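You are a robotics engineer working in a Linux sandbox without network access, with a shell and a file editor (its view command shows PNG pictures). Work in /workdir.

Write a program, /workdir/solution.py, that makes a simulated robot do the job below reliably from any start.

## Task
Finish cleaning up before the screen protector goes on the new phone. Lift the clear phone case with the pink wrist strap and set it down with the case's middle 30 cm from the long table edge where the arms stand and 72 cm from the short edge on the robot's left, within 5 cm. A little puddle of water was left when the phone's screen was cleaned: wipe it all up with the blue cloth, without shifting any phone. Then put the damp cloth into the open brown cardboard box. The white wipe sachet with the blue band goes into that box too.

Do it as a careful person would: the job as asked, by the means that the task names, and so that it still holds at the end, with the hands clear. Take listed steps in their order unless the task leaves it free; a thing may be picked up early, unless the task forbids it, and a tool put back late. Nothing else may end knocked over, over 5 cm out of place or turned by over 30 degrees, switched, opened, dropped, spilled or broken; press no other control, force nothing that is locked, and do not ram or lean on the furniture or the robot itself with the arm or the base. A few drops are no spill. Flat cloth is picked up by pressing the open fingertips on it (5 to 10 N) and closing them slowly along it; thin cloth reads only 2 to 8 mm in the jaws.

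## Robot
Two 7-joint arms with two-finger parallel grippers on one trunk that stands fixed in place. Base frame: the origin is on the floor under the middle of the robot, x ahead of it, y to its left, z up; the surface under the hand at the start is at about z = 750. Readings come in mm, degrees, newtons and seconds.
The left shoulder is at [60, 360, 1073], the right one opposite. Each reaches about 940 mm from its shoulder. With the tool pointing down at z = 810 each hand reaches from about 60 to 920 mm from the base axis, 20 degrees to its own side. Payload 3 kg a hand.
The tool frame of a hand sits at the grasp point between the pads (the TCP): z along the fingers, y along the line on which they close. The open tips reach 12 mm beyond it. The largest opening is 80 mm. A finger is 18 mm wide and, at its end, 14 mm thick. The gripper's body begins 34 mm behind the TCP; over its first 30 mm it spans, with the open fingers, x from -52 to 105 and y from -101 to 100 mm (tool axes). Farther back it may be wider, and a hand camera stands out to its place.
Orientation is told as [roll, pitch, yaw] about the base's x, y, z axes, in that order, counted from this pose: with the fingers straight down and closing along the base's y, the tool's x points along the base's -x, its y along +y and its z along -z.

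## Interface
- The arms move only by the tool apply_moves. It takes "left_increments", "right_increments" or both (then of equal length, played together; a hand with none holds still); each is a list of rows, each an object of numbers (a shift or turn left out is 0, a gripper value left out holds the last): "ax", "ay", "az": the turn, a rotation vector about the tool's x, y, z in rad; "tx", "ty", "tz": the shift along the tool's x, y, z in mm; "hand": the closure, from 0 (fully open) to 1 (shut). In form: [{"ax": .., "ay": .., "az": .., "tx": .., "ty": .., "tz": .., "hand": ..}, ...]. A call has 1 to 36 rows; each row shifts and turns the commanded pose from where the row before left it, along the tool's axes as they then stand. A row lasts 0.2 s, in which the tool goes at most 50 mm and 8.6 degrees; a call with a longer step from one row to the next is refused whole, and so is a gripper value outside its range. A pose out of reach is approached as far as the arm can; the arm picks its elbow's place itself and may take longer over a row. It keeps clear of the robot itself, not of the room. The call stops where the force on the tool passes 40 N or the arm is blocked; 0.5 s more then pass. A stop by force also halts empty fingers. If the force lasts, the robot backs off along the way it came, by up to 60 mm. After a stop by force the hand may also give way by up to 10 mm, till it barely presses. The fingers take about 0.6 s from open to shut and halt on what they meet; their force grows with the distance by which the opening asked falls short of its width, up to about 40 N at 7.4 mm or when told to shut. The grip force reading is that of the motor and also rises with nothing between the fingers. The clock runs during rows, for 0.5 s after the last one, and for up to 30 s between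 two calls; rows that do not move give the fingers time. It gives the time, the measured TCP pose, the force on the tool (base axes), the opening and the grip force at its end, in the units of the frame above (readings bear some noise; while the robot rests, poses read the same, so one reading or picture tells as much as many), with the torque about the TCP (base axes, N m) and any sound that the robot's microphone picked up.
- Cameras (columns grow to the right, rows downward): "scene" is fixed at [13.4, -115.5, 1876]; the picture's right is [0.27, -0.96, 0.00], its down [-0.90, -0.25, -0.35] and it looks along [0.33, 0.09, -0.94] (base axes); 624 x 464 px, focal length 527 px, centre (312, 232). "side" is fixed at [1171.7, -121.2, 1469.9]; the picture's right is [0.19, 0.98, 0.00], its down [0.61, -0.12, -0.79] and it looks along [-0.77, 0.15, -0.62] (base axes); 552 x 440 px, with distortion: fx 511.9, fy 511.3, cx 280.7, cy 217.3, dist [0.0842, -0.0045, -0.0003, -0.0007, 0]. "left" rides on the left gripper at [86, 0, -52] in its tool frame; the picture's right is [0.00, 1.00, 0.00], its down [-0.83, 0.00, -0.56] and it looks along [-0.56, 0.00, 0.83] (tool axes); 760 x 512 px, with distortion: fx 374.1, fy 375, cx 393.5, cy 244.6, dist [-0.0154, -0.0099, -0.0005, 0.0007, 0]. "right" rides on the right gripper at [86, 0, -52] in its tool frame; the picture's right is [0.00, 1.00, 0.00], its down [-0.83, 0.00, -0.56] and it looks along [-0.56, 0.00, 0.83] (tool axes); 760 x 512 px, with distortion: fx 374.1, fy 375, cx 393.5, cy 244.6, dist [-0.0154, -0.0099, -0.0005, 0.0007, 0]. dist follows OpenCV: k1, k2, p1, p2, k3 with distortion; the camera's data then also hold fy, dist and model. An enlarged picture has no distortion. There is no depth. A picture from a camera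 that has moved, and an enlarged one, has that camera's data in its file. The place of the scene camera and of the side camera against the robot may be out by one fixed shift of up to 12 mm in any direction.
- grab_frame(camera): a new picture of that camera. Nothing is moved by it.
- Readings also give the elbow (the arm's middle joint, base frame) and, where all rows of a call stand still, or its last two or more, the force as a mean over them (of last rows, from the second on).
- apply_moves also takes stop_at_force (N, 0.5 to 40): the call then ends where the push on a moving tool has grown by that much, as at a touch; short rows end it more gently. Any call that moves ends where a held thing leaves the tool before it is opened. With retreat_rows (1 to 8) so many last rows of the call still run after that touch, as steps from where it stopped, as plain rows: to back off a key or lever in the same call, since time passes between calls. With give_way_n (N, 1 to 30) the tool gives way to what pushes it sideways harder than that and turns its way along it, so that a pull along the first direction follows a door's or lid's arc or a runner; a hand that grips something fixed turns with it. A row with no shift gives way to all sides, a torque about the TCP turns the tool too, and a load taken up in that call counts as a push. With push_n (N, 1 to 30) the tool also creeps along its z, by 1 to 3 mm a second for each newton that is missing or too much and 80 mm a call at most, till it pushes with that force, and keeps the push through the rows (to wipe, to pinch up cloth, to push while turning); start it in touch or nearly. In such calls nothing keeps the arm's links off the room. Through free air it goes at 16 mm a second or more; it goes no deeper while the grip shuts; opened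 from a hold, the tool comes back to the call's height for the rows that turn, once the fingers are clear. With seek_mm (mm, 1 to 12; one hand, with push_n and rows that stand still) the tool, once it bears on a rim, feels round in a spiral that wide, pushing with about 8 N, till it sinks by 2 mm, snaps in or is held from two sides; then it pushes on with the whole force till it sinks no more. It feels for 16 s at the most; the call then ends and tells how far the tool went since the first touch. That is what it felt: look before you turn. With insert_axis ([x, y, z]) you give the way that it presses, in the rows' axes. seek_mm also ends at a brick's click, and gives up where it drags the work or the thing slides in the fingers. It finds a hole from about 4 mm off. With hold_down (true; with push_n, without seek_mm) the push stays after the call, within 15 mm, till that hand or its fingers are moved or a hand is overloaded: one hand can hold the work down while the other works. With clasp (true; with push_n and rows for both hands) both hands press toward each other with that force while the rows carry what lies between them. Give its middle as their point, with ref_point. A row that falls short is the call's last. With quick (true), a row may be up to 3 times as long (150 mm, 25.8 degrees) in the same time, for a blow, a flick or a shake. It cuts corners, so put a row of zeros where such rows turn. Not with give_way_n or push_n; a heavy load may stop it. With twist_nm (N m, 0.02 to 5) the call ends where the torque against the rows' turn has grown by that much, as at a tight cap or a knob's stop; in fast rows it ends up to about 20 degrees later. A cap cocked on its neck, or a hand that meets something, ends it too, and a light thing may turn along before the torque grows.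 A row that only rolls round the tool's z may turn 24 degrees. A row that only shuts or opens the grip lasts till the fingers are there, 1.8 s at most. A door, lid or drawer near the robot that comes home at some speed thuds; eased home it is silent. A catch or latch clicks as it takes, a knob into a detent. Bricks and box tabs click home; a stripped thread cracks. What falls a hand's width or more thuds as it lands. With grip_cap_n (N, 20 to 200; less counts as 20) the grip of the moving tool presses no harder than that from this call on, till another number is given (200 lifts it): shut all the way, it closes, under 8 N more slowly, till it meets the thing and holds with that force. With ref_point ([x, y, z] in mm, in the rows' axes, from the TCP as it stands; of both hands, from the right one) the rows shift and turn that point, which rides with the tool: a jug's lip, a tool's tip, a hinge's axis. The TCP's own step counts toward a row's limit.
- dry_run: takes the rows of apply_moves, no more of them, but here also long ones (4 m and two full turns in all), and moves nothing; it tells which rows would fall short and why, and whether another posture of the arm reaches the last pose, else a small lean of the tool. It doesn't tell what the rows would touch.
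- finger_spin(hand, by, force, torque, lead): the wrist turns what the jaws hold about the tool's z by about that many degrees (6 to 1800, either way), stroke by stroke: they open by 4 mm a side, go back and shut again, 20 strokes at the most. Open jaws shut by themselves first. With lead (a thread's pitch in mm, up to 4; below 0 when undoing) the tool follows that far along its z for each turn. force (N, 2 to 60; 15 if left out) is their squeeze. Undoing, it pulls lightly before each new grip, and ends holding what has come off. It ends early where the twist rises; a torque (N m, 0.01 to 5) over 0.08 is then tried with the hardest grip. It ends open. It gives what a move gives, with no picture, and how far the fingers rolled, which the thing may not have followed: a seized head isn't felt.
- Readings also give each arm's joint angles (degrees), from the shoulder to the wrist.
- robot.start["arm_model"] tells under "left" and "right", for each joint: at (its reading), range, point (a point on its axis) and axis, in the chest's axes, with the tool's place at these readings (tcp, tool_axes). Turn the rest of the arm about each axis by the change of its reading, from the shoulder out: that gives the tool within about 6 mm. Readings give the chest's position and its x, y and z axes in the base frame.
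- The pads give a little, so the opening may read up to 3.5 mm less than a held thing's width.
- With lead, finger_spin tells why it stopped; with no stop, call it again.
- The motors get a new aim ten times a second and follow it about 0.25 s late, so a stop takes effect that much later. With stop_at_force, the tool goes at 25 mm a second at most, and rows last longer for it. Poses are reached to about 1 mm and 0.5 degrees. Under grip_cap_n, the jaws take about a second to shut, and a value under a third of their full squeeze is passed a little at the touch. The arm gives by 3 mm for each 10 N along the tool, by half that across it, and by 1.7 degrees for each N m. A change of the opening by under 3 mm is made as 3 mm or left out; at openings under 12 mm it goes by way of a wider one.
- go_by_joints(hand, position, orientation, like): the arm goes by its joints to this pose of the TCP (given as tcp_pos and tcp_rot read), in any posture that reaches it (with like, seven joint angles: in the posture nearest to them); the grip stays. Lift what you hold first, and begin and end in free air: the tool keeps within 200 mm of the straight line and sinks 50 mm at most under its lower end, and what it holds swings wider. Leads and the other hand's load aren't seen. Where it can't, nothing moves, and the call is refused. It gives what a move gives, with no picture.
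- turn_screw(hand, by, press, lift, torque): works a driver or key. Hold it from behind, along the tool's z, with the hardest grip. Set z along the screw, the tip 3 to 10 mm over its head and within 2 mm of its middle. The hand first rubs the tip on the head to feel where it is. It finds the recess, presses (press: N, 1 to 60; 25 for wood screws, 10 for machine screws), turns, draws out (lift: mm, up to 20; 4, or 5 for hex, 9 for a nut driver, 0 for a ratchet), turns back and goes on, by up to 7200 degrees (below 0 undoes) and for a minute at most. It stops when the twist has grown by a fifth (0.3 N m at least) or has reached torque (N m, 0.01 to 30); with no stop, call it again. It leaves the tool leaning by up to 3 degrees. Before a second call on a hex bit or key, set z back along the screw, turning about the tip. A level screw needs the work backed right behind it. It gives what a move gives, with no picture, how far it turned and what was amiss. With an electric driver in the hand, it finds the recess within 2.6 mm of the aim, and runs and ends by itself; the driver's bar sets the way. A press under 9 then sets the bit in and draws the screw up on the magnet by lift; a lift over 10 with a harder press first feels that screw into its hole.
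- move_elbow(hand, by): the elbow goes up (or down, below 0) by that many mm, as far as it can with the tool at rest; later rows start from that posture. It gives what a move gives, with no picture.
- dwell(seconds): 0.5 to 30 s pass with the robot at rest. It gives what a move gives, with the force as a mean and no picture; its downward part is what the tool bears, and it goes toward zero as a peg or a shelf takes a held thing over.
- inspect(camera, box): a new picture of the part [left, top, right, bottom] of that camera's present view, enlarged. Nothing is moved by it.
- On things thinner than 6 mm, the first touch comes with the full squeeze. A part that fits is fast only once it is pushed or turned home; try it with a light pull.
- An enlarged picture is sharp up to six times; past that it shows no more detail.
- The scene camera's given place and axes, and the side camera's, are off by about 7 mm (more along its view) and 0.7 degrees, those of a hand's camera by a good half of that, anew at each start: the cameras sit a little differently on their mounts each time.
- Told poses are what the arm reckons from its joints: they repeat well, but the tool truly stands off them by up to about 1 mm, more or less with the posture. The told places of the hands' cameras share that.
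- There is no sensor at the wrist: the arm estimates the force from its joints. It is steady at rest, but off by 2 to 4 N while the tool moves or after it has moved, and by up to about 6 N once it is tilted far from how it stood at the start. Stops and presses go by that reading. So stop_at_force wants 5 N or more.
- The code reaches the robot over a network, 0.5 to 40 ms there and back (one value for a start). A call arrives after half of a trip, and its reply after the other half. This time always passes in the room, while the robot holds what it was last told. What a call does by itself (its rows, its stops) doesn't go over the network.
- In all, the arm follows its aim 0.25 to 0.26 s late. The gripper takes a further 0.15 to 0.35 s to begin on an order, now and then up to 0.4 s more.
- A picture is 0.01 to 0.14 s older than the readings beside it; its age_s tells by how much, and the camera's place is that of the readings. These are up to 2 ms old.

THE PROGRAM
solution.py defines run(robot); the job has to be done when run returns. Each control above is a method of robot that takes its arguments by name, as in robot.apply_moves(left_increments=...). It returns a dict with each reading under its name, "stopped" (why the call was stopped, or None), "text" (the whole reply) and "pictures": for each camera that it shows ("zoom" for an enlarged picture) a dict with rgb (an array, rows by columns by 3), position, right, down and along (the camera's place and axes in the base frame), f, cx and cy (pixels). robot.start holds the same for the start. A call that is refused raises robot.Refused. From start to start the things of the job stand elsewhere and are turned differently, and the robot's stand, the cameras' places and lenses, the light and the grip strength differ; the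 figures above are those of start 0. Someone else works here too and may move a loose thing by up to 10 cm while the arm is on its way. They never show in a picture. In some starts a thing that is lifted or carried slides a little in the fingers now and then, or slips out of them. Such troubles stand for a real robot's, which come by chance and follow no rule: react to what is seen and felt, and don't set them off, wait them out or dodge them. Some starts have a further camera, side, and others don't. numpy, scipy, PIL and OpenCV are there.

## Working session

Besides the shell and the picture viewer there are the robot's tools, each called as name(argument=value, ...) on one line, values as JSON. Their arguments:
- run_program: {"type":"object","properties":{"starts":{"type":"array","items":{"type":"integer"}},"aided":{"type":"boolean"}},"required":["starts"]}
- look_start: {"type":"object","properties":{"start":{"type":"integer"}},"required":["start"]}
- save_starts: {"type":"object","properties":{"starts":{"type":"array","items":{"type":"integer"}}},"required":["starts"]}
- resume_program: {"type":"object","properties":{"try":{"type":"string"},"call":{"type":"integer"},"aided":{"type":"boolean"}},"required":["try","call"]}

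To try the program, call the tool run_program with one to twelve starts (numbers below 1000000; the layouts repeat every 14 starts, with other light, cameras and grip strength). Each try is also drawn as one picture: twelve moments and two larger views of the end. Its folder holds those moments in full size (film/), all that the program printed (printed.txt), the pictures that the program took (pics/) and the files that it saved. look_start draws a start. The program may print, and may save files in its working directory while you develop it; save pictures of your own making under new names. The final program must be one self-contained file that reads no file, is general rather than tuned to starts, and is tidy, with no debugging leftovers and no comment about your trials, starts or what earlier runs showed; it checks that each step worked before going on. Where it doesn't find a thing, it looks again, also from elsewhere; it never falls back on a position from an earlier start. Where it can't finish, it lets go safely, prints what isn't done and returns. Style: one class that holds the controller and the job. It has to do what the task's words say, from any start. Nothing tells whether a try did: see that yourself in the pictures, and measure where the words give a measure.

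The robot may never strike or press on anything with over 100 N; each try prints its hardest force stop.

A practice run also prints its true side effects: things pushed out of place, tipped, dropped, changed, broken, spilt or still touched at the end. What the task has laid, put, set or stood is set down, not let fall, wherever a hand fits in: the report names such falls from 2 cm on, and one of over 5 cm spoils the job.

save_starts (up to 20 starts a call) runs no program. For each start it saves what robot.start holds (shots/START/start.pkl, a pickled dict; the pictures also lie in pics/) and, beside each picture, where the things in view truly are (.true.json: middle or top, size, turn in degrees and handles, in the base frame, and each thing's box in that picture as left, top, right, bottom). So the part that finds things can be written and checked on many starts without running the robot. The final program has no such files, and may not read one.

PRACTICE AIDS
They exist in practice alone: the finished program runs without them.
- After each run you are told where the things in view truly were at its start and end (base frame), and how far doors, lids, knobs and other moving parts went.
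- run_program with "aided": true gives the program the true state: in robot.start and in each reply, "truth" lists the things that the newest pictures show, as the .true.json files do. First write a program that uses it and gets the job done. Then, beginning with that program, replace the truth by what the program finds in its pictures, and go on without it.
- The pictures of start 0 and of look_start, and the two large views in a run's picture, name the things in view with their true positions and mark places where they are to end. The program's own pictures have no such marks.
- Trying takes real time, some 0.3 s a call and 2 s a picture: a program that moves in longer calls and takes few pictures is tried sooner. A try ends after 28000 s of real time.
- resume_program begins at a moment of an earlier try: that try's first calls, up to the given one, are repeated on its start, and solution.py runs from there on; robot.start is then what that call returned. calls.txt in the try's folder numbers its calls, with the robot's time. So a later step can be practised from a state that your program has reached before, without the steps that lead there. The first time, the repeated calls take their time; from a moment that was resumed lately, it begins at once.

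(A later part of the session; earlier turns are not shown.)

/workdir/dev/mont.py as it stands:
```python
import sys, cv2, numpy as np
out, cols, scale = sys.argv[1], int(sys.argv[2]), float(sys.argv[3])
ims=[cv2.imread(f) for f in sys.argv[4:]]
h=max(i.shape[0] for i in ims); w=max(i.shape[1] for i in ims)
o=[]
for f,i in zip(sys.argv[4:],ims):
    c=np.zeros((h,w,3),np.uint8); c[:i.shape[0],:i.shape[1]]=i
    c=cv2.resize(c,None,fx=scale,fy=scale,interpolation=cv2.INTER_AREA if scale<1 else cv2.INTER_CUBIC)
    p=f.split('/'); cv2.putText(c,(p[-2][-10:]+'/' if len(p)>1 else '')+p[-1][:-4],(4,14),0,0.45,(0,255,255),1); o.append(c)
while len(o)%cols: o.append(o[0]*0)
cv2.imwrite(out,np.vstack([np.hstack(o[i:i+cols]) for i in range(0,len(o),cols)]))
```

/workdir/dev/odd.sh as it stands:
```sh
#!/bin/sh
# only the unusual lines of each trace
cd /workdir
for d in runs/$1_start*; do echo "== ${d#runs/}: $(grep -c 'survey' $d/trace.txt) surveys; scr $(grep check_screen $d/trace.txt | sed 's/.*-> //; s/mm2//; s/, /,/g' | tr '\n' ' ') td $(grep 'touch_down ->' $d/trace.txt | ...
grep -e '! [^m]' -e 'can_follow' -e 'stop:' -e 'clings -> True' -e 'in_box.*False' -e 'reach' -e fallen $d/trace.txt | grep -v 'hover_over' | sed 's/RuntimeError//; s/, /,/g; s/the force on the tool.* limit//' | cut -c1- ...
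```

run_program(starts=[408,422,436,410,413,414,416,417,415,418,421,423])

```text
start 408: the program ran to its end; ended at 283 s after 125 calls; force stops 0; side effects: none; picture: runs/042_start408/film.png
truly, at the start (base frame, mm): clear phone case middle [572.0, 234.0, 758.0], turned -133.0 degrees; clear middle patch top [500.0, -370.0, 750.0], turned -90.0 degrees; wet wipe sachet middle [335.0, -318.0, 751.0], turned -86.0 degrees; open cardboard box middle [536.0, -150.0, 815.0], turned -175.0 degrees; microfibre cloth middle [344.0, 218.0, 751.0], its own corners [[262.0, 288.0, 751.0], [274.0, 141.0, 751.0], [421.0, 149.0, 751.0], [409.0, 296.0, 751.0]], 100% lying open; strap collar middle [647.0, 158.0, 756.0], turned to -0.8 degrees (shut -95.0, open 95.0); felt squeegee middle [759.0, -285.0, 753.0], turned -78.0 degrees; wrist strap middle [643.0, 103.0, 754.0]; blue phone middle [800.0, 225.0, 755.0], turned -9.0 degrees; silicone phone case middle [800.0, 225.0, 755.0], turned -9.0 degrees; screen protector middle [536.0, 254.0, 751.0], turned -170.0 degrees; backing film middle [540.0, 255.0, 751.0], turned -170.0 degrees; paper sleeve middle [534.0, 269.0, 752.0]; dry wipe sachet middle [835.0, 55.0, 751.0], turned -100.0 degrees; card holder middle [461.0, -557.0, 752.0], turned -92.0 degrees; fitting tray middle [785.0, -120.0, 756.0], turned -2.0 degrees
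truly, at the end (base frame, mm): clear phone case middle [508.0, -377.0, 756.0], turned -110.0 degrees; clear middle patch top [500.0, -370.0, 750.0], turned -90.0 degrees; wet wipe sachet middle [540.0, -141.0, 779.0], turned -24.0 degrees; open cardboard box middle [536.0, -150.0, 815.0], turned -175.0 degrees; microfibre cloth middle [539.0, -138.0, 765.0], its own corners [[584.0, -103.0, 757.0], [513.0, -90.0, 757.0], [475.0, -148.0, 762.0], [609.0, -144.0, 758.0]], 37% lying open; circle card middle [400.0, -603.0, 750.0], turned -90.0 degrees; clear wrapper middle [433.0, -683.0, 752.0]; triangle card middle [419.0, -581.0, 751.0], turned -54.0 degrees; star card middle [359.0, -613.0, 751.0], turned -90.0 degrees; card holder middle [461.0, -557.0, 752.0], turned -92.0 degrees; trapezium card middle [336.0, -591.0, 750.0], turned -86.0 degrees; square card middle [300.0, -708.0, 750.0], turned -80.0 degrees
truly, parts that move: strap collar turns from -95 (shut) to 95 (open) degrees: -0.8 at the start, -3.4 to 94.4 on the way, -0 at the end; strap ring turns from -55 (shut) to 105 (open) degrees: 0.1 at the start, -22.8 to 58.6 on the way, 19 at the end; new phone volume up key slides from 0 (shut) to 1 (open) mm: -0 at the start, -0 to -0 on the way, -0 at the end; new phone volume down key slides from 0 (shut) to 1 (open) mm: -0 at the start, -0 to -0 on the way, -0 at the end; new phone power key slides from 0 (shut) to 1 (open) mm: -0 at the start, -0 to -0 on the way, -0 at the end
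All done.
table [203.3, 342.4, 0.2] clock 282.8

start 422: the program ran to its end; ended at 319 s after 147 calls; force stops 0; side effects: none; picture: runs/042_start422/film.png
truly, at the start (base frame, mm): clear phone case middle [572.0, 234.0, 758.0], turned -133.0 degrees; clear middle patch top [500.0, -370.0, 750.0], turned -90.0 degrees; wet wipe sachet middle [335.0, -318.0, 751.0], turned -86.0 degrees; open cardboard box middle [536.0, -150.0, 815.0], turned -175.0 degrees; microfibre cloth middle [344.0, 218.0, 751.0], its own corners [[262.0, 288.0, 751.0], [274.0, 141.0, 751.0], [421.0, 149.0, 751.0], [409.0, 296.0, 751.0]], 100% lying open; screen protector middle [536.0, 254.0, 751.0], turned -170.0 degrees; backing film middle [540.0, 255.0, 751.0], turned -170.0 degrees; paper sleeve middle [534.0, 269.0, 752.0]; new phone middle [400.0, 50.0, 755.0], turned -90.0 degrees; strap collar middle [647.0, 158.0, 756.0], turned to -0.8 degrees (shut -95.0, open 95.0); new phone power key middle [412.0, 12.0, 756.0], slid to -0.0 (shut 0.0, open 1.0); wrist strap middle [643.0, 103.0, 754.0]
truly, at the end (base frame, mm): clear phone case middle [499.0, -373.0, 756.0], turned -90.0 degrees; clear middle patch top [500.0, -370.0, 750.0], turned -90.0 degrees; wet wipe sachet middle [534.0, -145.0, 772.0], turned -83.0 degrees; open cardboard box middle [536.0, -150.0, 815.0], turned -175.0 degrees; microfibre cloth middle [534.0, -152.0, 764.0], its own corners [[605.0, -129.0, 757.0], [500.0, -102.0, 757.0], [482.0, -127.0, 757.0], [604.0, -174.0, 759.0]], 37% lying open; circle card middle [400.0, -603.0, 750.0], turned -90.0 degrees; clear wrapper middle [433.0, -683.0, 752.0]; triangle card middle [419.0, -581.0, 751.0], turned -54.0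 degrees; star card middle [359.0, -613.0, 751.0], turned -90.0 degrees; card holder middle [461.0, -557.0, 752.0], turned -92.0 degrees; trapezium card middle [336.0, -591.0, 750.0], turned -86.0 degrees; square card middle [300.0, -708.0, 750.0], turned -80.0 degrees
truly, parts that move: strap collar turns from -95 (shut) to 95 (open) degrees: -0.8 at the start, -2.6 to 95 on the way, 0 at the end; new phone power key slides from 0 (shut) to 1 (open) mm: -0 at the start, -0 to -0 on the way, -0 at the end; strap ring turns from -55 (shut) to 105 (open) degrees: 0.1 at the start, -24.2 to 20.9 on the way, 20.8 at the end; new phone volume up key slides from 0 (shut) to 1 (open) mm: -0 at the start, -0 to -0 on the way, -0 at the end; new phone volume down key slides from 0 (shut) to 1 (open) mm: -0 at the start, -0 to -0 on the way, -0 at the end
All done.
table [199.0, 347.0, 0.0] clock 319.2

start 436: the program ran to its end; ended at 277 s after 133 calls; force stops 0; side effects: none; picture: runs/042_start436/film.png
truly, at the start (base frame, mm): clear phone case middle [572.0, 234.0, 758.0], turned -133.0 degrees; clear middle patch top [500.0, -370.0, 750.0], turned -90.0 degrees; wet wipe sachet middle [335.0, -318.0, 751.0], turned -86.0 degrees; open cardboard box middle [536.0, -150.0, 815.0], turned -175.0 degrees; microfibre cloth middle [344.0, 218.0, 751.0], its own corners [[262.0, 289.0, 751.0], [274.0, 141.0, 751.0], [421.0, 149.0, 751.0], [409.0, 296.0, 751.0]], 100% lying open; strap collar middle [647.0, 158.0, 756.0], turned to -0.8 degrees (shut -95.0, open 95.0); screen protector middle [536.0, 254.0, 751.0], turned -170.0 degrees; backing film middle [540.0, 255.0, 751.0], turned -170.0 degrees; paper sleeve middle [534.0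, 269.0, 752.0]; wrist strap middle [643.0, 103.0, 754.0]; blue phone middle [800.0, 225.0, 755.0], turned -9.0 degrees; silicone phone case middle [800.0, 225.0, 755.0], turned -9.0 degrees
truly, at the end (base frame, mm): clear phone case middle [501.0, -376.0, 756.0], turned -110.0 degrees; clear middle patch top [500.0, -370.0, 750.0], turned -90.0 degrees; wet wipe sachet middle [534.0, -145.0, 769.0], turned -22.0 degrees; open cardboard box middle [536.0, -150.0, 815.0], turned -175.0 degrees; microfibre cloth middle [537.0, -153.0, 763.0], its own corners [[577.0, -83.0, 759.0], [476.0, -125.0, 762.0], [467.0, -154.0, 757.0], [604.0, -151.0, 759.0]], 46% lying open; circle card middle [400.0, -603.0, 750.0], turned -90.0 degrees; clear wrapper middle [433.0, -683.0, 752.0]; triangle card middle [420.0, -581.0, 751.0], turned -54.0 degrees; star card middle [360.0, -613.0, 751.0], turned -90.0 degrees; card holder middle [462.0, -557.0, 752.0], turned -92.0 degrees; trapezium card middle [336.0, -591.0, 750.0], turned -85.0 degrees; square card middle [300.0, -708.0, 750.0], turned -80.0 degrees
truly, parts that move: strap collar turns from -95 (shut) to 95 (open) degrees: -0.8 at the start, -5.4 to 95 on the way, 0.1 at the end; strap ring turns from -55 (shut) to 105 (open) degrees: 0.1 at the start, -0.5 to 63.6 on the way, 43.9 at the end; new phone volume up key slides from 0 (shut) to 1 (open) mm: -0 at the start, -0 to -0 on the way, -0 at the end; new phone volume down key slides from 0 (shut) to 1 (open) mm: -0 at the start, -0 to -0 on the way, -0 at the end; new phone power key slides from 0 (shut) to 1 (open) mm: -0 at the start, -0 to -0 on the way, -0 at the end
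All done.
table [202.0, 344.0, 0.0] clock 277.5

start 410: the program ran to its end; ended at 289 s after 135 calls; force stops 0; side effects: none; picture: runs/042_start410/film.png
truly, at the start (base frame, mm): clear phone case middle [572.0, 284.0, 758.0], turned -133.0 degrees; clear middle patch top [500.0, -320.0, 750.0], turned -90.0 degrees; wet wipe sachet middle [322.0, -94.0, 751.0], turned 175.0 degrees; open cardboard box middle [567.0, -104.0, 815.0], turned -7.0 degrees; microfibre cloth middle [344.0, 268.0, 751.0], its own corners [[262.0, 338.0, 751.0], [274.0, 191.0, 751.0], [421.0, 199.0, 751.0], [409.0, 346.0, 751.0]], 100% lying open; screen protector middle [536.0, 304.0, 751.0], turned -170.0 degrees; backing film middle [540.0, 305.0, 751.0], turned -170.0 degrees; paper sleeve middle [534.0, 319.0, 752.0]; strap collar middle [647.0, 208.0, 756.0], turned to -0.8 degrees (shut -95.0, open 95.0); wrist strap middle [643.0, 153.0, 754.0]; new phone middle [400.0, 100.0, 755.0], turned -90.0 degrees; new phone volume up key middle [448.0, 62.0, 756.0], slid to -0.0 (shut 0.0, open 1.0)
truly, at the end (base frame, mm): clear phone case middle [482.0, -317.0, 756.0], turned 60.0 degrees; clear middle patch top [500.0, -320.0, 750.0], turned -90.0 degrees; wet wipe sachet middle [570.0, -105.0, 779.0], turned -164.0 degrees; open cardboard box middle [567.0, -104.0, 815.0], turned -7.0 degrees; microfibre cloth middle [580.0, -94.0, 765.0], its own corners [[636.0, -85.0, 757.0], [540.0, -70.0, 756.0], [528.0, -62.0, 757.0], [624.0, -151.0, 757.0]], 38% lying open; clear wrapper middle [433.0, -633.0, 752.0]; circle card middle [400.0, -553.0, 750.0], turned -90.0 degrees; star card middle [359.0, -563.0, 751.0], turned -90.0 degrees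; triangle card middle [419.0, -531.0, 751.0], turned -54.0 degrees; square card middle [300.0, -658.0, 750.0], turned -80.0 degrees; trapezium card middle [336.0, -541.0, 750.0], turned -86.0 degrees; card holder middle [461.0, -507.0, 752.0], turned -92.0 degrees; spare card holder middle [481.0, -741.0, 751.0], turned 96.0 degrees
truly, parts that move: strap collar turns from -95 (shut) to 95 (open) degrees: -0.8 at the start, -4.8 to 90.5 on the way, -1.4 at the end; new phone volume up key slides from 0 (shut) to 1 (open) mm: -0 at the start, -0 to -0 on the way, -0 at the end; strap ring turns from -55 (shut) to 105 (open) degrees: 0.1 at the start, -7.7 to 35.1 on the way, 35 at the end; new phone volume down key slides from 0 (shut) to 1 (open) mm: -0 at the start, -0 to -0 on the way, -0 at the end; new phone power key slides from 0 (shut) to 1 (open) mm: -0 at the start, -0 to -0 on the way, -0 at the end
All done.
table [206.8, 396.6, -0.2] clock 288.7

start 413: the program ran to its end; ended at 292 s after 135 calls; force stops 0; side effects: none; picture: runs/042_start413/film.png
truly, at the start (base frame, mm): clear phone case middle [622.0, 334.0, 758.0], turned -133.0 degrees; clear middle patch top [550.0, -270.0, 750.0], turned -90.0 degrees; wet wipe sachet middle [389.0, -260.0, 751.0], turned 4.0 degrees; open cardboard box middle [624.0, -62.0, 815.0], turned 2.0 degrees; microfibre cloth middle [394.0, 318.0, 751.0], its own corners [[312.0, 389.0, 751.0], [324.0, 241.0, 751.0], [471.0, 249.0, 751.0], [459.0, 396.0, 751.0]], 100% lying open; screen protector middle [586.0, 354.0, 751.0], turned -170.0 degrees; paper sleeve middle [584.0, 369.0, 752.0]; backing film middle [590.0, 355.0, 751.0], turned -170.0 degrees; strap ring middle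 [690.0, 275.0, 756.0], turned to 0.1 degrees (shut -55.0, open 105.0); strap collar middle [697.0, 258.0, 756.0], turned to -0.8 degrees (shut -95.0, open 95.0); wrist strap middle [693.0, 203.0, 754.0]; new phone middle [450.0, 150.0, 755.0], turned -90.0 degrees; new phone volume up key middle [498.0, 112.0, 756.0], slid to -0.0 (shut 0.0, open 1.0); new phone volume down key middle [483.0, 112.0, 756.0], slid to -0.0 (shut 0.0, open 1.0); new phone power key middle [462.0, 112.0, 756.0], slid to -0.0 (shut 0.0, open 1.0); felt squeegee middle [810.0, -185.0, 753.0], turned -78.0 degrees
truly, at the end (base frame, mm): clear phone case middle [548.0, -270.0, 756.0], turned 130.0 degrees; clear middle patch top [550.0, -270.0, 750.0], turned -90.0 degrees; wet wipe sachet middle [629.0, -69.0, 774.0], turned 58.0 degrees; open cardboard box middle [624.0, -62.0, 815.0], turned 1.0 degrees; microfibre cloth middle [625.0, -61.0, 763.0], its own corners [[684.0, -17.0, 757.0], [558.0, -61.0, 757.0], [567.0, -93.0, 756.0], [686.0, -74.0, 756.0]], 40% lying open; square card middle [350.0, -608.0, 750.0], turned -80.0 degrees; clear wrapper middle [483.0, -583.0, 752.0]; star card middle [410.0, -513.0, 751.0], turned -90.0 degrees; circle card middle [450.0, -503.0, 750.0], turned -90.0 degrees; spare card holder middle [531.0, -691.0, 751.0], turned 97.0 degrees; trapezium card middle [386.0, -491.0, 750.0], turned -85.0 degrees; triangle card middle [470.0, -481.0, 751.0], turned -54.0 degrees
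truly, parts that move: strap ring turns from -55 (shut) to 105 (open) degrees: 0.1 at the start, 0.1 to 77.1 on the way, 40 at the end; strap collar turns from -95 (shut) to 95 (open) degrees: -0.8 at the start, -2.9 to 95 on the way, 0.1 at the end; new phone volume up key slides from 0 (shut) to 1 (open) mm: -0 at the start, -0 to -0 on the way, -0 at the end; new phone volume down key slides from 0 (shut) to 1 (open) mm: -0 at the start, -0 to -0 on the way, -0 at the end; new phone power key slides from 0 (shut) to 1 (open) mm: -0 at the start, -0 to -0 on the way, -0 at the end
All done.
table [251.9, 452.4, -0.2] clock 291.6

start 414: the program ran to its end; ended at 280 s after 132 calls; force stops 0; side effects: none; picture: runs/042_start414/film.png
truly, at the start (base frame, mm): clear phone case middle [572.0, 234.0, 758.0], turned -133.0 degrees; clear middle patch top [500.0, -370.0, 750.0], turned -90.0 degrees; wet wipe sachet middle [291.0, -172.0, 751.0], turned 104.0 degrees; open cardboard box middle [542.0, -120.0, 815.0], turned -178.0 degrees; microfibre cloth middle [344.0, 218.0, 751.0], its own corners [[262.0, 288.0, 751.0], [274.0, 141.0, 751.0], [421.0, 149.0, 751.0], [409.0, 296.0, 751.0]], 100% lying open; strap ring middle [640.0, 175.0, 756.0], turned to 0.1 degrees (shut -55.0, open 105.0); strap collar middle [647.0, 158.0, 756.0], turned to -0.8 degrees (shut -95.0, open 95.0); wrist strap middle [643.0, 103.0, 754.0]; felt squeegee middle [759.0, -285.0, 753.0], turned -78.0 degrees; screen protector middle [536.0, 254.0, 751.0], turned -170.0 degrees; backing film middle [540.0, 255.0, 751.0], turned -170.0 degrees; paper sleeve middle [534.0, 269.0, 752.0]; blue phone middle [800.0, 225.0, 755.0], turned -9.0 degrees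; silicone phone case middle [800.0, 225.0, 755.0], turned -9.0 degrees; fitting tray middle [785.0, -120.0, 756.0], turned -2.0 degrees; dry wipe sachet middle [835.0, 55.0, 751.0], turned -100.0 degrees
truly, at the end (base frame, mm): clear phone case middle [497.0, -375.0, 756.0], turned -110.0 degrees; clear middle patch top [500.0, -370.0, 750.0], turned -90.0 degrees; wet wipe sachet middle [544.0, -105.0, 768.0], turned 123.0 degrees; open cardboard box middle [542.0, -120.0, 815.0], turned -177.0 degrees; microfibre cloth middle [535.0, -117.0, 762.0], its own corners [[612.0, -111.0, 756.0], [469.0, -123.0, 757.0], [463.0, -143.0, 757.0], [598.0, -121.0, 757.0]], 37% lying open; circle card middle [400.0, -603.0, 750.0], turned -90.0 degrees; clear wrapper middle [433.0, -683.0, 752.0]; triangle card middle [419.0, -581.0, 751.0], turned -54.0 degrees; star card middle [359.0, -613.0, 751.0], turned -90.0 degrees; card holder middle [461.0, -557.0, 752.0], turned -92.0 degrees; trapezium card middle [336.0, -591.0, 750.0], turned -86.0 degrees; square card middle [300.0, -708.0, 750.0], turned -80.0 degrees
truly, parts that move: strap ring turns from -55 (shut) to 105 (open) degrees: 0.1 at the start, 0.1 to 65.9 on the way, 40 at the end; strap collar turns from -95 (shut) to 95 (open) degrees: -0.8 at the start, -4 to 95 on the way, 0.1 at the end; new phone volume up key slides from 0 (shut) to 1 (open) mm: -0 at the start, -0 to -0 on the way, -0 at the end; new phone volume down key slides from 0 (shut) to 1 (open) mm: -0 at the start, -0 to -0 on the way, -0 at the end; new phone power key slides from 0 (shut) to 1 (open) mm: -0 at the start, -0 to -0 on the way, -0 at the end
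All done.
table [201.4, 347.2, -0.5] clock 280.5

start 416: the program ran to its end; ended at 327 s after 158 calls; force stops 0; side effects: none; picture: runs/042_start416/film.png
truly, at the start (base frame, mm): clear phone case middle [622.0, 284.0, 758.0], turned -133.0 degrees; clear middle patch top [550.0, -320.0, 750.0], turned -90.0 degrees; wet wipe sachet middle [277.0, 91.0, 751.0], turned 80.0 degrees; open cardboard box middle [513.0, -101.0, 815.0], turned 175.0 degrees; microfibre cloth middle [394.0, 268.0, 751.0], its own corners [[312.0, 339.0, 751.0], [324.0, 191.0, 751.0], [471.0, 199.0, 751.0], [459.0, 346.0, 751.0]], 100% lying open; paper sleeve middle [584.0, 319.0, 752.0]; screen protector middle [586.0, 304.0, 751.0], turned -170.0 degrees; backing film middle [590.0, 305.0, 751.0], turned -170.0 degrees; new phone volume up key middle [498.0, 62.0, 756.0], slid to -0.0 (shut 0.0, open 1.0); new phone volume down key middle [483.0, 62.0, 756.0], slid to -0.0 (shut 0.0, open 1.0); new phone power key middle [462.0, 62.0, 756.0], slid to -0.0 (shut 0.0, open 1.0); new phone middle [450.0, 100.0, 755.0], turned -90.0 degrees
truly, at the end (base frame, mm): clear phone case middle [531.0, -312.0, 756.0], turned 120.0 degrees; clear middle patch top [550.0, -320.0, 750.0], turned -90.0 degrees; wet wipe sachet middle [508.0, -119.0, 773.0], turned 22.0 degrees; open cardboard box middle [513.0, -101.0, 815.0], turned 175.0 degrees; microfibre cloth middle [508.0, -95.0, 765.0], its own corners [[557.0, -58.0, 756.0], [448.0, -82.0, 756.0], [440.0, -89.0, 757.0], [567.0, -113.0, 758.0]], 38% lying open; clear wrapper middle [483.0, -633.0, 752.0]; star card middle [410.0, -563.0, 751.0], turned -90.0 degrees; square card middle [350.0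, -658.0, 750.0], turned -80.0 degrees; circle card middle [450.0, -553.0, 750.0], turned -90.0 degrees; trapezium card middle [386.0, -541.0, 750.0], turned -85.0 degrees; triangle card middle [470.0, -531.0, 751.0], turned -54.0 degrees; card holder middle [512.0, -507.0, 752.0], turned -92.0 degrees; spare card holder middle [531.0, -741.0, 751.0], turned 97.0 degrees
truly, parts that move: new phone volume up key slides from 0 (shut) to 1 (open) mm: -0 at the start, -0 to -0 on the way, -0 at the end; new phone volume down key slides from 0 (shut) to 1 (open) mm: -0 at the start, -0 to -0 on the way, -0 at the end; new phone power key slides from 0 (shut) to 1 (open) mm: -0 at the start, -0 to -0 on the way, -0 at the end; strap ring turns from -55 (shut) to 105 (open) degrees: 0.1 at the start, -0.5 to 76.9 on the way, 40.7 at the end; strap collar turns from -95 (shut) to 95 (open) degrees: -0.8 at the start, -6.9 to 95 on the way, 0.1 at the end
Trouble: the sachet has been moved
Trouble: the sachet has been moved
All done.
table [253.8, 402.4, -0.2] clock 327.2

start 417: the program ran to its end; ended at 330 s after 160 calls; force stops 0; side effects: none; picture: runs/042_start417/film.png
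truly, at the start (base frame, mm): clear phone case middle [622.0, 234.0, 758.0], turned -133.0 degrees; clear middle patch top [550.0, -370.0, 750.0], turned -90.0 degrees; wet wipe sachet middle [465.0, -164.0, 751.0], turned 124.0 degrees; open cardboard box middle [623.0, -120.0, 815.0], turned -90.0 degrees; microfibre cloth middle [394.0, 218.0, 751.0], its own corners [[312.0, 288.0, 751.0], [324.0, 141.0, 751.0], [471.0, 149.0, 751.0], [459.0, 296.0, 751.0]], 100% lying open; screen protector middle [586.0, 254.0, 751.0], turned -170.0 degrees; backing film middle [590.0, 255.0, 751.0], turned -170.0 degrees; paper sleeve middle [584.0, 269.0, 752.0]; new phone middle [450.0, 50.0, 755.0], turned -90.0 degrees; strap collar middle [697.0, 158.0, 756.0], turned to -0.8 degrees (shut -95.0, open 95.0); new phone power key middle [462.0, 12.0, 756.0], slid to -0.0 (shut 0.0, open 1.0); wrist strap middle [693.0, 103.0, 754.0]
truly, at the end (base frame, mm): clear phone case middle [550.0, -368.0, 756.0], turned -100.0 degrees; clear middle patch top [550.0, -370.0, 750.0], turned -90.0 degrees; wet wipe sachet middle [622.0, -121.0, 779.0], turned 97.0 degrees; open cardboard box middle [623.0, -120.0, 815.0], turned -90.0 degrees; microfibre cloth middle [618.0, -129.0, 765.0], its own corners [[635.0, -55.0, 758.0], [626.0, -170.0, 756.0], [607.0, -201.0, 757.0], [644.0, -93.0, 757.0]], 35% lying open; star card middle [409.0, -613.0, 751.0], turned -90.0 degrees; trapezium card middle [386.0, -591.0, 750.0], turned -86.0 degrees; circle card middle [450.0, -603.0, 750.0], turned -90.0 degrees; triangle card middle [469.0, -581.0, 751.0], turned -54.0 degrees; clear wrapper middle [483.0, -683.0, 752.0]; square card middle [350.0, -708.0, 750.0], turned -80.0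 degrees; card holder middle [511.0, -557.0, 752.0], turned -92.0 degrees
truly, parts that move: strap collar turns from -95 (shut) to 95 (open) degrees: -0.8 at the start, -1.1 to 95 on the way, 0.1 at the end; new phone power key slides from 0 (shut) to 1 (open) mm: -0 at the start, -0 to -0 on the way, -0 at the end; strap ring turns from -55 (shut) to 105 (open) degrees: 0.1 at the start, 0.1 to 76.4 on the way, 36 at the end; new phone volume up key slides from 0 (shut) to 1 (open) mm: -0 at the start, -0 to -0 on the way, -0 at the end; new phone volume down key slides from 0 (shut) to 1 (open) mm: -0 at the start, -0 to -0 on the way, -0 at the end
Trouble: the case slipped out of the fingers
All done.
table [258.4, 354.7, -0.5] clock 330.0

start 415: the program ran to its end; ended at 449 s after 207 calls; force stops 0; side effects: none; picture: runs/042_start415/film.png
truly, at the start (base frame, mm): clear phone case middle [572.0, 234.0, 758.0], turned -133.0 degrees; clear middle patch top [500.0, -370.0, 750.0], turned -90.0 degrees; wet wipe sachet middle [431.0, -66.0, 751.0], turned -8.0 degrees; open cardboard box middle [573.0, -120.0, 815.0], turned -90.0 degrees; microfibre cloth middle [344.0, 218.0, 751.0], its own corners [[262.0, 289.0, 751.0], [274.0, 141.0, 751.0], [421.0, 149.0, 751.0], [409.0, 296.0, 751.0]], 100% lying open; felt squeegee middle [760.0, -285.0, 753.0], turned -78.0 degrees; paper sleeve middle [534.0, 269.0, 752.0]; screen protector middle [536.0, 254.0, 751.0], turned -170.0 degrees; backing film middle [540.0, 255.0, 751.0], turned -170.0 degrees; strap collar middle [647.0, 158.0, 756.0], turned to -0.8 degrees (shut -95.0, open 95.0)
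truly, at the end (base frame, mm): clear phone case middle [499.0, -370.0, 756.0], turned -110.0 degrees; clear middle patch top [500.0, -370.0, 750.0], turned -90.0 degrees; wet wipe sachet middle [569.0, -119.0, 774.0], turned -176.0 degrees; open cardboard box middle [573.0, -120.0, 815.0], turned -90.0 degrees; microfibre cloth middle [565.0, -113.0, 764.0], its own corners [[518.0, -117.0, 757.0], [546.0, -126.0, 757.0], [544.0, -150.0, 758.0], [578.0, -56.0, 757.0]], 40% lying open; circle card middle [400.0, -603.0, 750.0], turned -90.0 degrees; clear wrapper middle [433.0, -683.0, 752.0]; star card middle [360.0, -613.0, 751.0], turned -90.0 degrees; triangle card middle [420.0, -581.0, 751.0], turned -54.0 degrees; card holder middle [462.0, -557.0, 752.0], turned -92.0 degrees; trapezium card middle [336.0, -591.0, 750.0], turned -85.0 degrees
truly, parts that move: strap collar turns from -95 (shut) to 95 (open) degrees: -0.8 at the start, -0.8 to 86.5 on the way, -0.1 at the end; strap ring turns from -55 (shut) to 105 (open) degrees: 0.1 at the start, -6.2 to 83.4 on the way, 54.6 at the end; new phone volume down key slides from 0 (shut) to 1 (open) mm: -0 at the start, -0 to -0 on the way, -0 at the end; new phone volume up key slides from 0 (shut) to 1 (open) mm: -0 at the start, -0 to -0 on the way, -0 at the end; new phone power key slides from 0 (shut) to 1 (open) mm: -0 at the start, -0 to -0 on the way, -0 at the end
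Trouble: the case slipped out of the fingers
Trouble: the case slipped out of the fingers
Trouble: the sachet slipped out of the fingers
All done.
table [200.0, 350.0, 0.0] clock 448.6

start 418: the program ran to its end; ended at 370 s after 183 calls; force stops 0; side effects: none; picture: runs/042_start418/film.png
truly, at the start (base frame, mm): clear phone case middle [622.0, 234.0, 758.0], turned -133.0 degrees; clear middle patch top [550.0, -370.0, 750.0], turned -90.0 degrees; wet wipe sachet middle [376.0, -163.0, 751.0], turned -157.0 degrees; open cardboard box middle [595.0, -132.0, 815.0], turned -88.0 degrees; microfibre cloth middle [394.0, 218.0, 751.0], its own corners [[312.0, 289.0, 751.0], [324.0, 141.0, 751.0], [471.0, 149.0, 751.0], [459.0, 296.0, 751.0]], 100% lying open; strap collar middle [697.0, 158.0, 756.0], turned to -0.8 degrees (shut -95.0, open 95.0); wrist strap middle [693.0, 103.0, 754.0]; screen protector middle [586.0, 254.0, 751.0], turned -170.0 degrees; backing film middle [590.0, 255.0, 751.0], turned -170.0 degrees; paper sleeve middle [584.0, 269.0, 752.0]; new phone volume down key middle [483.0, 12.0, 756.0], slid to -0.0 (shut 0.0, open 1.0); new phone middle [450.0, 50.0, 755.0], turned -90.0 degrees; silicone phone case middle [850.0, 225.0, 755.0], turned -9.0 degrees; blue phone middle [850.0, 225.0, 755.0], turned -9.0 degrees; new phone power key middle [462.0, 12.0, 756.0], slid to -0.0 (shut 0.0, open 1.0)
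truly, at the end (base frame, mm): clear phone case middle [551.0, -376.0, 756.0], turned 90.0 degrees; clear middle patch top [550.0, -370.0, 750.0], turned -90.0 degrees; wet wipe sachet middle [589.0, -130.0, 776.0], turned -177.0 degrees; open cardboard box middle [595.0, -132.0, 815.0], turned -88.0 degrees; microfibre cloth middle [590.0, -135.0, 764.0], its own corners [[585.0, -68.0, 756.0], [577.0, -194.0, 756.0], [597.0, -201.0, 757.0], [611.0, -70.0, 757.0]], 37% lying open; star card middle [410.0, -613.0, 751.0], turned -90.0 degrees; trapezium card middle [386.0, -591.0, 750.0], turned -85.0 degrees; circle card middle [450.0, -603.0, 750.0], turned -90.0 degrees; triangle card middle [470.0, -581.0, 751.0], turned -54.0 degrees; clear wrapper middle [483.0, -683.0, 752.0]; square card middle [350.0, -708.0, 750.0], turned -80.0 degrees; card holder middle [512.0, -557.0, 752.0], turned -92.0 degrees
truly, parts that move: strap collar turns from -95 (shut) to 95 (open) degrees: -0.8 at the start, -5.3 to 95 on the way, 0.1 at the end; new phone volume down key slides from 0 (shut) to 1 (open) mm: -0 at the start, -0 to -0 on the way, -0 at the end; new phone power key slides from 0 (shut) to 1 (open) mm: -0 at the start, -0 to -0 on the way, -0 at the end; strap ring turns from -55 (shut) to 105 (open) degrees: 0.1 at the start, 0.1 to 76.8 on the way, 35.9 at the end; new phone volume up key slides from 0 (shut) to 1 (open) mm: -0 at the start, -0 to -0 on the way, -0 at the end
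Trouble: the sachet slipped out of the fingers
All done.
table [251.0, 344.0, 0.0] clock 370.2

start 421: the program ran to its end; ended at 362 s after 173 calls; force stops 0; side effects: none; picture: runs/042_start421/film.png
truly, at the start (base frame, mm): clear phone case middle [572.0, 234.0, 758.0], turned -133.0 degrees; clear middle patch top [500.0, -370.0, 750.0], turned -90.0 degrees; wet wipe sachet middle [259.0, -184.0, 751.0], turned 93.0 degrees; open cardboard box middle [573.0, -120.0, 815.0], turned -90.0 degrees; microfibre cloth middle [344.0, 218.0, 751.0], its own corners [[262.0, 288.0, 751.0], [274.0, 141.0, 751.0], [421.0, 149.0, 751.0], [409.0, 296.0, 751.0]], 100% lying open; strap collar middle [647.0, 158.0, 756.0], turned to -0.8 degrees (shut -95.0, open 95.0); wrist strap middle [643.0, 103.0, 754.0]; blue phone middle [800.0, 225.0, 755.0], turned -9.0 degrees; new phone volume up key middle [448.0, 12.0, 756.0], slid to -0.0 (shut 0.0, open 1.0); silicone phone case middle [800.0, 225.0, 755.0], turned -9.0 degrees; new phone volume down key middle [433.0, 12.0, 756.0], slid to -0.0 (shut 0.0, open 1.0); new phone power key middle [412.0, 12.0, 756.0], slid to -0.0 (shut 0.0, open 1.0)
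truly, at the end (base frame, mm): clear phone case middle [497.0, -374.0, 756.0], turned -90.0 degrees; clear middle patch top [500.0, -370.0, 750.0], turned -90.0 degrees; wet wipe sachet middle [571.0, -122.0, 769.0], turned 92.0 degrees; open cardboard box middle [573.0, -120.0, 815.0], turned -90.0 degrees; microfibre cloth middle [585.0, -72.0, 769.0], its own corners [[641.0, -31.0, 791.0], [564.0, -20.0, 757.0], [556.0, -92.0, 756.0], [578.0, -70.0, 759.0]], 35% lying open; circle card middle [400.0, -603.0, 750.0], turned -90.0 degrees; clear wrapper middle [433.0, -683.0, 752.0]; star card middle [359.0, -613.0, 751.0], turned -90.0 degrees; triangle card middle [419.0, -581.0, 751.0], turned -54.0 degrees; card holder middle [461.0, -557.0, 752.0], turned -92.0 degrees; trapezium card middle [336.0, -591.0, 750.0], turned -86.0 degrees; square card middle [300.0, -708.0, 750.0], turned -80.0 degrees
truly, parts that move: strap collar turns from -95 (shut) to 95 (open) degrees: -0.8 at the start, -1.6 to 95 on the way, 0.1 at the end; new phone volume up key slides from 0 (shut) to 1 (open) mm: -0 at the start, -0 to -0 on the way, -0 at the end; new phone volume down key slides from 0 (shut) to 1 (open) mm: -0 at the start, -0 to -0 on the way, -0 at the end; new phone power key slides from 0 (shut) to 1 (open) mm: -0 at the start, -0 to -0 on the way, -0 at the end; strap ring turns from -55 (shut) to 105 (open) degrees: 0.1 at the start, -5.4 to 76.1 on the way, 38.2 at the end
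Trouble: the box has been moved
All done.
table [203.1, 348.8, -0.8] clock 362.2

start 423: the program ran to its end; ended at 298 s after 138 calls; force stops 0; side effects: none; picture: runs/042_start423/film.png
truly, at the start (base frame, mm): clear phone case middle [622.0, 284.0, 758.0], turned -133.0 degrees; clear middle patch top [550.0, -320.0, 750.0], turned -90.0 degrees; wet wipe sachet middle [316.0, -48.0, 751.0], turned -140.0 degrees; open cardboard box middle [601.0, -104.0, 815.0], turned 7.0 degrees; microfibre cloth middle [394.0, 268.0, 751.0], its own corners [[312.0, 338.0, 751.0], [324.0, 191.0, 751.0], [471.0, 199.0, 751.0], [459.0, 346.0, 751.0]], 100% lying open; new phone volume up key middle [498.0, 62.0, 756.0], slid to -0.0 (shut 0.0, open 1.0); strap collar middle [697.0, 208.0, 756.0], turned to -0.8 degrees (shut -95.0, open 95.0); new phone volume down key middle [483.0, 62.0, 756.0], slid to -0.0 (shut 0.0, open 1.0); new phone power key middle [462.0, 62.0, 756.0], slid to -0.0 (shut 0.0, open 1.0); screen protector middle [586.0, 304.0, 751.0], turned -170.0 degrees; backing film middle [590.0, 305.0, 751.0], turned -170.0 degrees; paper sleeve middle [584.0, 319.0, 752.0]; wrist strap middle [693.0, 153.0, 754.0]
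truly, at the end (base frame, mm): clear phone case middle [533.0, -317.0, 756.0], turned 110.0 degrees; clear middle patch top [550.0, -320.0, 750.0], turned -90.0 degrees; wet wipe sachet middle [606.0, -115.0, 775.0], turned -140.0 degrees; open cardboard box middle [601.0, -104.0, 815.0], turned 7.0 degrees; microfibre cloth middle [604.0, -101.0, 765.0], its own corners [[661.0, -60.0, 759.0], [536.0, -106.0, 757.0], [562.0, -139.0, 757.0], [668.0, -104.0, 757.0]], 36% lying open; clear wrapper middle [483.0, -633.0, 752.0]; star card middle [409.0, -563.0, 751.0], turned -90.0 degrees; square card middle [350.0, -658.0, 750.0], turned -80.0 degrees; circle card middle [450.0, -553.0, 750.0], turned -90.0 degrees; trapezium card middle [386.0, -541.0, 750.0], turned -86.0 degrees; triangle card middle [469.0, -531.0, 751.0], turned -54.0 degrees; card holder middle [511.0, -507.0, 752.0], turned -92.0 degrees; spare card holder middle [531.0, -741.0, 751.0], turned 96.0 degrees
truly, parts that move: new phone volume up key slides from 0 (shut) to 1 (open) mm: -0 at the start, -0 to -0 on the way, -0 at the end; strap collar turns from -95 (shut) to 95 (open) degrees: -0.8 at the start, -9.9 to 95 on the way, 0.1 at the end; new phone volume down key slides from 0 (shut) to 1 (open) mm: -0 at the start, -0 to -0 on the way, -0 at the end; new phone power key slides from 0 (shut) to 1 (open) mm: -0 at the start, -0 to -0 on the way, -0 at the end; strap ring turns from -55 (shut) to 105 (open) degrees: 0.1 at the start, 0.1 to 77.7 on the way, 37.9 at the end
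All done.
table [256.5, 400.1, -0.8] clock 297.9
```

```bash
cd /workdir; cp solution.py dev/solution_042.py; dev/odd.sh 042; python3 dev/mont.py view/m1.png 4 0.75 runs/042_start*/final.png; grep -n -A40 'check_screen' runs/042_start421/trace.txt | cut -c1-200 | head -40;  grep -n -A12 'find(sachet' runs/042_start416/trace.txt | cut -c1-200 | head -14
```

```text
== 042_start408: 1 surveys; scr 2360 [400.0,54.7,0.5]  0 [400.0,54.7,0.5]   td 762.8 763.8 763.5 773.8 762.6  open 1.1 2.2 48.8 
== 042_start410: 1 surveys; scr 2462 [400.2,99.7,-0.0]  0 [400.2,99.7,-0.0]   td 764.2 765.7 763.5 773.5 762.5  open 1.3 2.1 54.0 
== 042_start413: 1 surveys; scr 2396 [448.2,153.1,0.5]  0 [449.2,153.1,-0.0]   td 762.7 763.2 763.9 773.7 762.2  open 1.1 2.2 49.0 
== 042_start414: 1 surveys; scr 2496 [399.3,47.4,-0.5]  0 [398.3,46.4,-0.5]   td 763.1 763.2 763.5 774.1 762.5  open 1.1 2.4 49.1 
== 042_start415: 1 surveys; scr 2427 [400.5,51.6,0.6]  0 [400.5,51.6,0.6]   td 763.0 762.4 762.6 762.5 763.6 774.6 767.4 762.5 767.3 762.3  open 1.1 1.3 1.3 6.3 54.2 54.2 
68 ! play ('the case slipped out of the fingers') {'left': ([409.3,628.6,1169.4],80.0),'right': ([577.2,174.7,922.1],0.0)}
107 ! play ('the case slipped out of the fingers') {'left': ([409.9,630.6,1169.7],80.0),'right': ([580.1,158.3,794.3],0.0)}
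363 ! play ('the sachet slipped out of the fingers') {'left': ([409.5,630.2,1170.1],80.0),'right': ([504.7,-92.2,909.0],2.5)}
370 has_fallen_in(sachet) -> False
== 042_start416: 1 surveys; scr 2529 [440.9,93.6,-0.7]  0 [441.9,93.6,-0.7]   td 762.5 762.9 763.3 773.1 762.5  open 1.2 2.5 54.2 
234 ! hover ('the sachet has been moved') 
260 ! hover ('the sachet has been moved') 
== 042_start417: 1 surveys; scr 2487 [447.3,49.2,-0.5]  0 [449.3,51.2,-0.0]   td 762.5 762.8 765.0 763.9 774.4 766.8 762.3  open 1.2 1.2 1.8 49.2 
61 ! play ('the case slipped out of the fingers') {'left': ([628.7,174.5,865.3],0.0),'right': ([408.6,-630.4,1168.9],80.0)}
== 042_start418: 1 surveys; scr 2422 [446.4,52.3,-0.1]  0 [447.4,51.3,-0.1]   td 762.4 763.8 763.6 764.8 763.5 773.1 762.1 765.1 762.5  open 1.1 1.1 2.2 49.1 54.1 
284 ! play ('the sachet slipped out of the fingers') {'left': ([466.5,-149.8,909.8],0.0),'right': ([412.0,-630.0,1170.5],79.9)}
296 has_fallen_in(sachet) -> False
== 042_start421: 1 surveys; scr 2486 [399.2,50.8,-0.0]  0 [399.2,50.8,0.5]   td 761.9 763.6 763.4 772.9 763.1 763.3  open 1.1 2.4 3.0 54.0 
243 has_fallen_in(cloth) -> False
== 042_start422: 1 surveys; scr 2422 [398.3,50.7,1.0]  0 [398.3,50.7,0.5]   td 762.9 764.6 763.3 773.5 765.0 762.4  open 1.0 2.1 54.2 
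226 can_follow(right) -> False
== 042_start423: 1 surveys; scr 1479 [447.9,99.5,0.9]  0 [447.9,98.5,-0.1]   td 762.4 762.7 763.6 772.9 762.1  open 1.1 2.3 49.1 
== 042_start436: 1 surveys; scr 2485 [397.6,49.6,1.1]  0 [397.6,50.6,1.1]   td 763.8 763.3 763.1 778.8 762.0  open 1.1 7.9 49.1 
22:151 check_screen -> 2486mm2 [399.2, 50.8, -0.0] 
23-151 plan_sweep -> (180.0,n=15) x -63..46
24-167 touch_down -> 772.9 F[0.9, 0.7, 1.5] z772.9
25:208 check_screen -> 0mm2 [399.2, 50.8, 0.5] 
26-214 see_box -> [564.0, -83.0, 88.5] was [576.0, -121.0, 90.5]
27-214 ! hover_over_box RuntimeError('the box has been moved') 
28-234 cloth_clings -> False
29-243 has_fallen_in(cloth) -> False
30-245 find(cloth) -> ([350.2, 228.2, -18.0],pic)
31-249 workable ('right', '([350.2, 228.2, 762.0],162.0,0.0)', '([350.2, 228.2, 762.0],162.0,0.0)')
32-256 hover(right,cloth) -> [348.8, 230.2, -15.0]
33-263 touch_down -> 763.1 F[-0.1, -0.3, -0.2] z763.1
34-271 press -> None F[-0.8, -0.5, 6.0] z763.2
35-    J [51, 46, 14, 100, -17, 36, -88]
36-279 take(right,cloth) -> None open 3.0
37-286 see_box -> [565.0, -77.0, 88.5] was [564.0, -83.0, 88.5]
38-    J [28, 18, 1, 122, 0, 40, -59]
39-288 hover_over_box -> None [564.0, -83.0, 88.5]
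40-296 cloth_clings -> False
41-299 see_box -> [571.0, -123.0, 90.5] was [564.0, -83.0, 88.5]
42-300 see_box -> [572.0, -120.0, 90.5] was [571.0, -123.0, 90.5]
43-300 shows_in_box(cloth) -> True
44-302 find(sachet) -> ([258.2, -184.2, 183.0],pic)
45-306 workable ('left', '((258.2,-184.2,762.0),363.0,0.0)', '((258.2,-184.2,910.0),363.0,0.0)')
46-313 hover(left,sachet) -> [262.2, -184.2, 183.0]
47-319 touch_down -> 763.3 F[1.8, -1.4, 2.4] z763.3
48-    J [30, 46, 38, 116, -49, 36, 104]
49-321 take(left,sachet) -> None open 54.0
50-330 see_box -> None was [572.0, -120.0, 90.5]
51-    J [8, 48, 47, 87, -38, 62, 64]
52-330 hover_over_box -> None [572.0, -120.0, 90.5]
53-347 see_box -> [572.0, -121.0, 90.5] was [572.0, -120.0, 90.5]
54-347 shows_in_box(sachet) -> True
55-350 find(case) -> ([497.2, -374.5, 0.0],pic)
32:224 find(sachet) -> ([277.9, 90.6, 170.0],pic)
33-228 workable ('right', '((277.9,90.6,762.0),170.0,0.0)', '((277.9,90.6,910.0),170.0,0.0)')
34-234 ! hover RuntimeError('the sachet has been moved') 
35:249 find(sachet) -> ([277.9, 90.6, 170.0],pic)
36-254 workable ('right', '((277.9,90.6,762.0),170.0,0.0)', '((277.9,90.6,910.0),170.0,0.0)')
37-260 ! hover RuntimeError('the sachet has been moved') 
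38:274 find(sachet) -> ([277.9, 90.6, 170.0],pic)
39-279 workable ('right', '((277.9,90.6,762.0),170.0,0.0)', '((277.9,90.6,910.0),170.0,0.0)')
40-285 hover(right,sachet) -> [266.9, 96.6, 168.5]
41-291 touch_down -> 762.5 F[0.8, 0.4, 2.9] z762.5
42-    J [70, 28, -4, 135, 6, 17, -108]
43-293 take(right,sachet) -> None open 54.2
44-301 see_box -> [521.0, -102.0, -4.0] was [509.0, -102.0, -5.0]
45-    J [78, 13, -47, 133, 15, 38, -96]
```

View /workdir/view/m1.png

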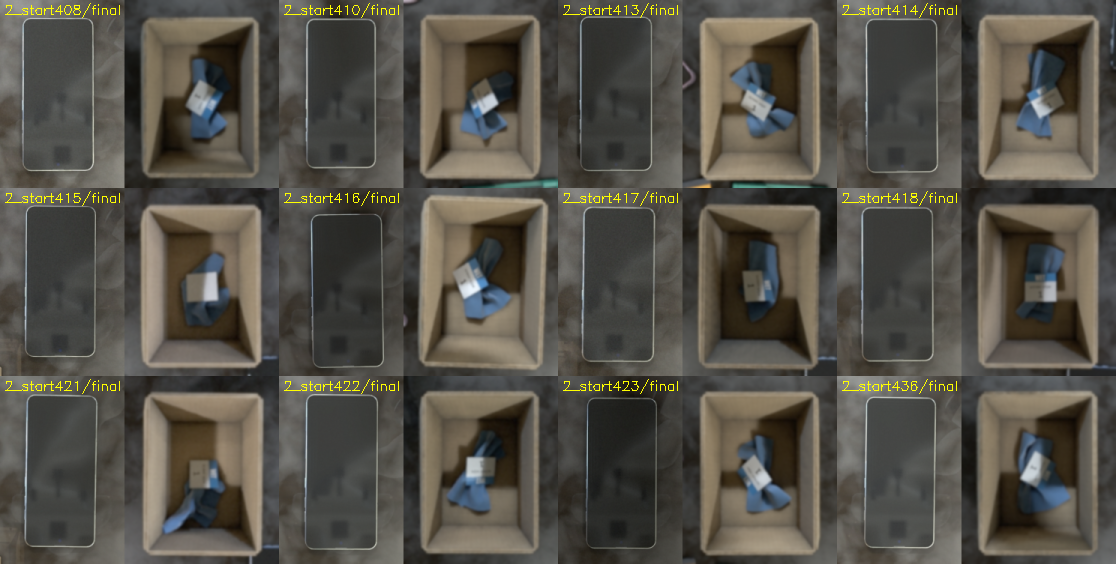

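```bash
cd /workdir && head -24 runs/042_start416/trace.txt | cut -c1-160; ls runs/042_start421/pics | grep png | tr '\n' ' '; echo; ls runs/042_start416/pics | grep png | tr '\n' ' '; echo; grep -h -B0 'calibrate' runs/04[02]_start*/trace.txt | awk '{printf "%s %s%s | ", substr($2,11,1), $6,$7}'; echo; for d in runs/04[02]_start* runs/036_start*; do grep -B2 'hover_over_box' $d/trace.txt | grep see_box | python3 -c "
import sys,re
o=[]
for l in sys.stdin:
    m=re.findall(r'\[(.*?)\]',l)
    if len(m)==2:
        a,b=map(eval,m); o.append('%d,%d'%(a[0]-b[0],a[1]-b[1]))
    else: o.append('None')
print('${d#runs/}'[-3:],*o,end=' | ')"; done
```

```text
14 see_box -> [516.0, -90.0, -5.0] was None
17 see_box -> [511.0, -94.0, -4.0] was [516.0, -90.0, -5.0]
17 survey((case,phone,cloth,sachet)) -> None
34 calibrate(left) -> pic err [0.5, -3.5]
34 find(case) -> ([622.4, 284.1, -42.8],pic)
34 plan_case (left,[45.0, -39.5],0,[529.7, -311.9, -150.0])
42 hover(left,case) -> [624.4, 282.1, -43.4]
51 touch_down -> 762.5 F[1.6, 2.0, 0.2] z762.5
    J [10, 36, 4, 118, -6, 26, -26]
54 take(left,case) -> None open 1.2
78 touch_down -> 762.9 F[1.6, -0.3, 3.0] z762.9
98 calibrate(right) -> pic err [1.0, 4.0]
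98 find(case) -> ([529.7, -311.9, -150.8],pic)
107 find(phone) -> ([450.9, 99.6, -0.2],pic)
110 find(cloth) -> ([394.8, 267.5, 3.8],pic)
114 workable ('right', '([394.8, 267.5, 762.0],93.8,0.0)', '([394.8, 267.5, 762.0],93.8,0.0)')
121 hover(right,cloth) -> [392.5, 265.7, 2.5]
129 touch_down -> 763.3 F[-0.1, 0.8, 2.9] z763.3
134 press -> None F[-0.7, 0.0, 6.8] z763.2
    J [48, 55, 17, 84, -20, 44, -21]
146 take(right,cloth) -> None open 2.5
154 check_screen -> 2529mm2 [440.9, 93.6, -0.7] 
154 plan_sweep -> (314.3,n=15) x -63..47
168 touch_down -> 773.1 F[-0.5, 0.6, 3.5] z773.1
000_left.png 000_right.png 000_scene.png 000_side.png 003_left.png 006_left.png 010_right.png 012_right.png 014_right.png 018_left.png 021_left.png 029_right.png 053_right.png 056_right.png 061_left.png 062_zoom.png 064_left.png 072_right.png 093_right.png 094_zoom.png 112_right.png 113_zoom.png 117_left.png 126_right.png 131_left.png 133_left.png 140_right.png 158_left.png 165_right.png 168_right.png 170_right.png 172_right.png 178_left.png 187_right.png 197_right.png 199_right.png 204_left.png 205_zoom.png 
000_left.png 000_right.png 000_scene.png 000_side.png 003_left.png 006_left.png 010_right.png 012_right.png 015_right.png 019_left.png 022_left.png 027_left.png 054_right.png 057_right.png 062_left.png 063_zoom.png 066_left.png 073_right.png 089_right.png 090_zoom.png 107_right.png 108_zoom.png 112_left.png 119_right.png 122_right.png 125_left.png 132_right.png 141_left.png 148_right.png 157_left.png 163_right.png 172_left.png 180_right.png 182_right.png 187_left.png 188_zoom.png 
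l [2.0,-3.0] |   | r [-1.0,2.0] |   | l [1.5,3.5] |   | r [0.0,0.0] |   | l [-2.5,4.5] |   | r [1.0,-3.0] |   | l [-1.5,3.5] |   | r [-2.0,-4.0] |   | l [-1.0,0.0] |   | r [-2.5,2.5] |   | l [-6.5,2.5] |   | r [-4.5,4.5] |   | l [2.5,-3.5] |   | r [0.5,1.5] |   | l [-3.0,-5.0] |   | r [2.5,-1.5] |   | l [-6.5,-1.5] |   | r [1.0,2.0] |   | l [-2.5,0.5] |   | r [-4.0,-1.0] |   | l [-2.0,-2.0] |   | r [4.0,-5.0] |   | l [-2.0,-2.0] |   | r [-0.5,-1.5] |   | l [-7.0,-1.0] |   | r [1.5,1.5] |   | l [-0.5,1.5] |   | r [0.5,1.5] |   | l [2.0,2.0] |   | r [2.0,-1.0] |   | l [-2.0,0.0] |   | r [-1.5,-2.5] |   | l [0.5,-4.5] |   | r [0.0,-2.0] |   | l [0.5,-3.5] |   | r [1.0,4.0] |   | l [3.5,2.5] |   | r [0.0,3.0] |   | l [-3.0,1.0] |   | r [0.0,-0.0] |   | l [-1.0,-5.0] |   | r [-2.5,4.5] |   | l [-2.0,0.0] |   | r [2.0,-1.0] |   | l [-0.5,0.5] |   | r [1.5,-0.5] |   | l [-4.0,-2.0] |   | r [2.0,3.0] | 
400 5,-4 None | 401 1,0 3,1 | 402 6,-19 2,-13 | 403 -1,-4 0,2 | 404 2,7 | 405 -6,-5 None | 406 -2,6 2,14 | 407 -5,9 None | 408 8,-4 | 409 0,-1 None | 411 -4,4 -4,16 | 412 6,-8 None | 408 9,-4 8,3 | 410 -3,8 None | 413 5,0 None | 414 3,0 None | 415 3,11 2,14 | 416 10,-8 12,0 | 417 -1,-1 0,-2 | 418 0,-6 0,-2 | 421 -12,38 1,6 None | 422 6,0 None | 423 2,-1 None | 436 3,4 4,16 | 200 8,-16 7,-15 | 203 4,-4 3,-3 | 208 1,5 3,8 | 303 5,2 6,2 | 318 14,-17 None | 321 2,12 -2,16 | 322 -2,2 -1,11 | 336 5,4 4,6 | 337 6,-3 None | 345 12,-5 8,-5 | 346 8,2 None | 354 -4,7 -2,9 | 
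```

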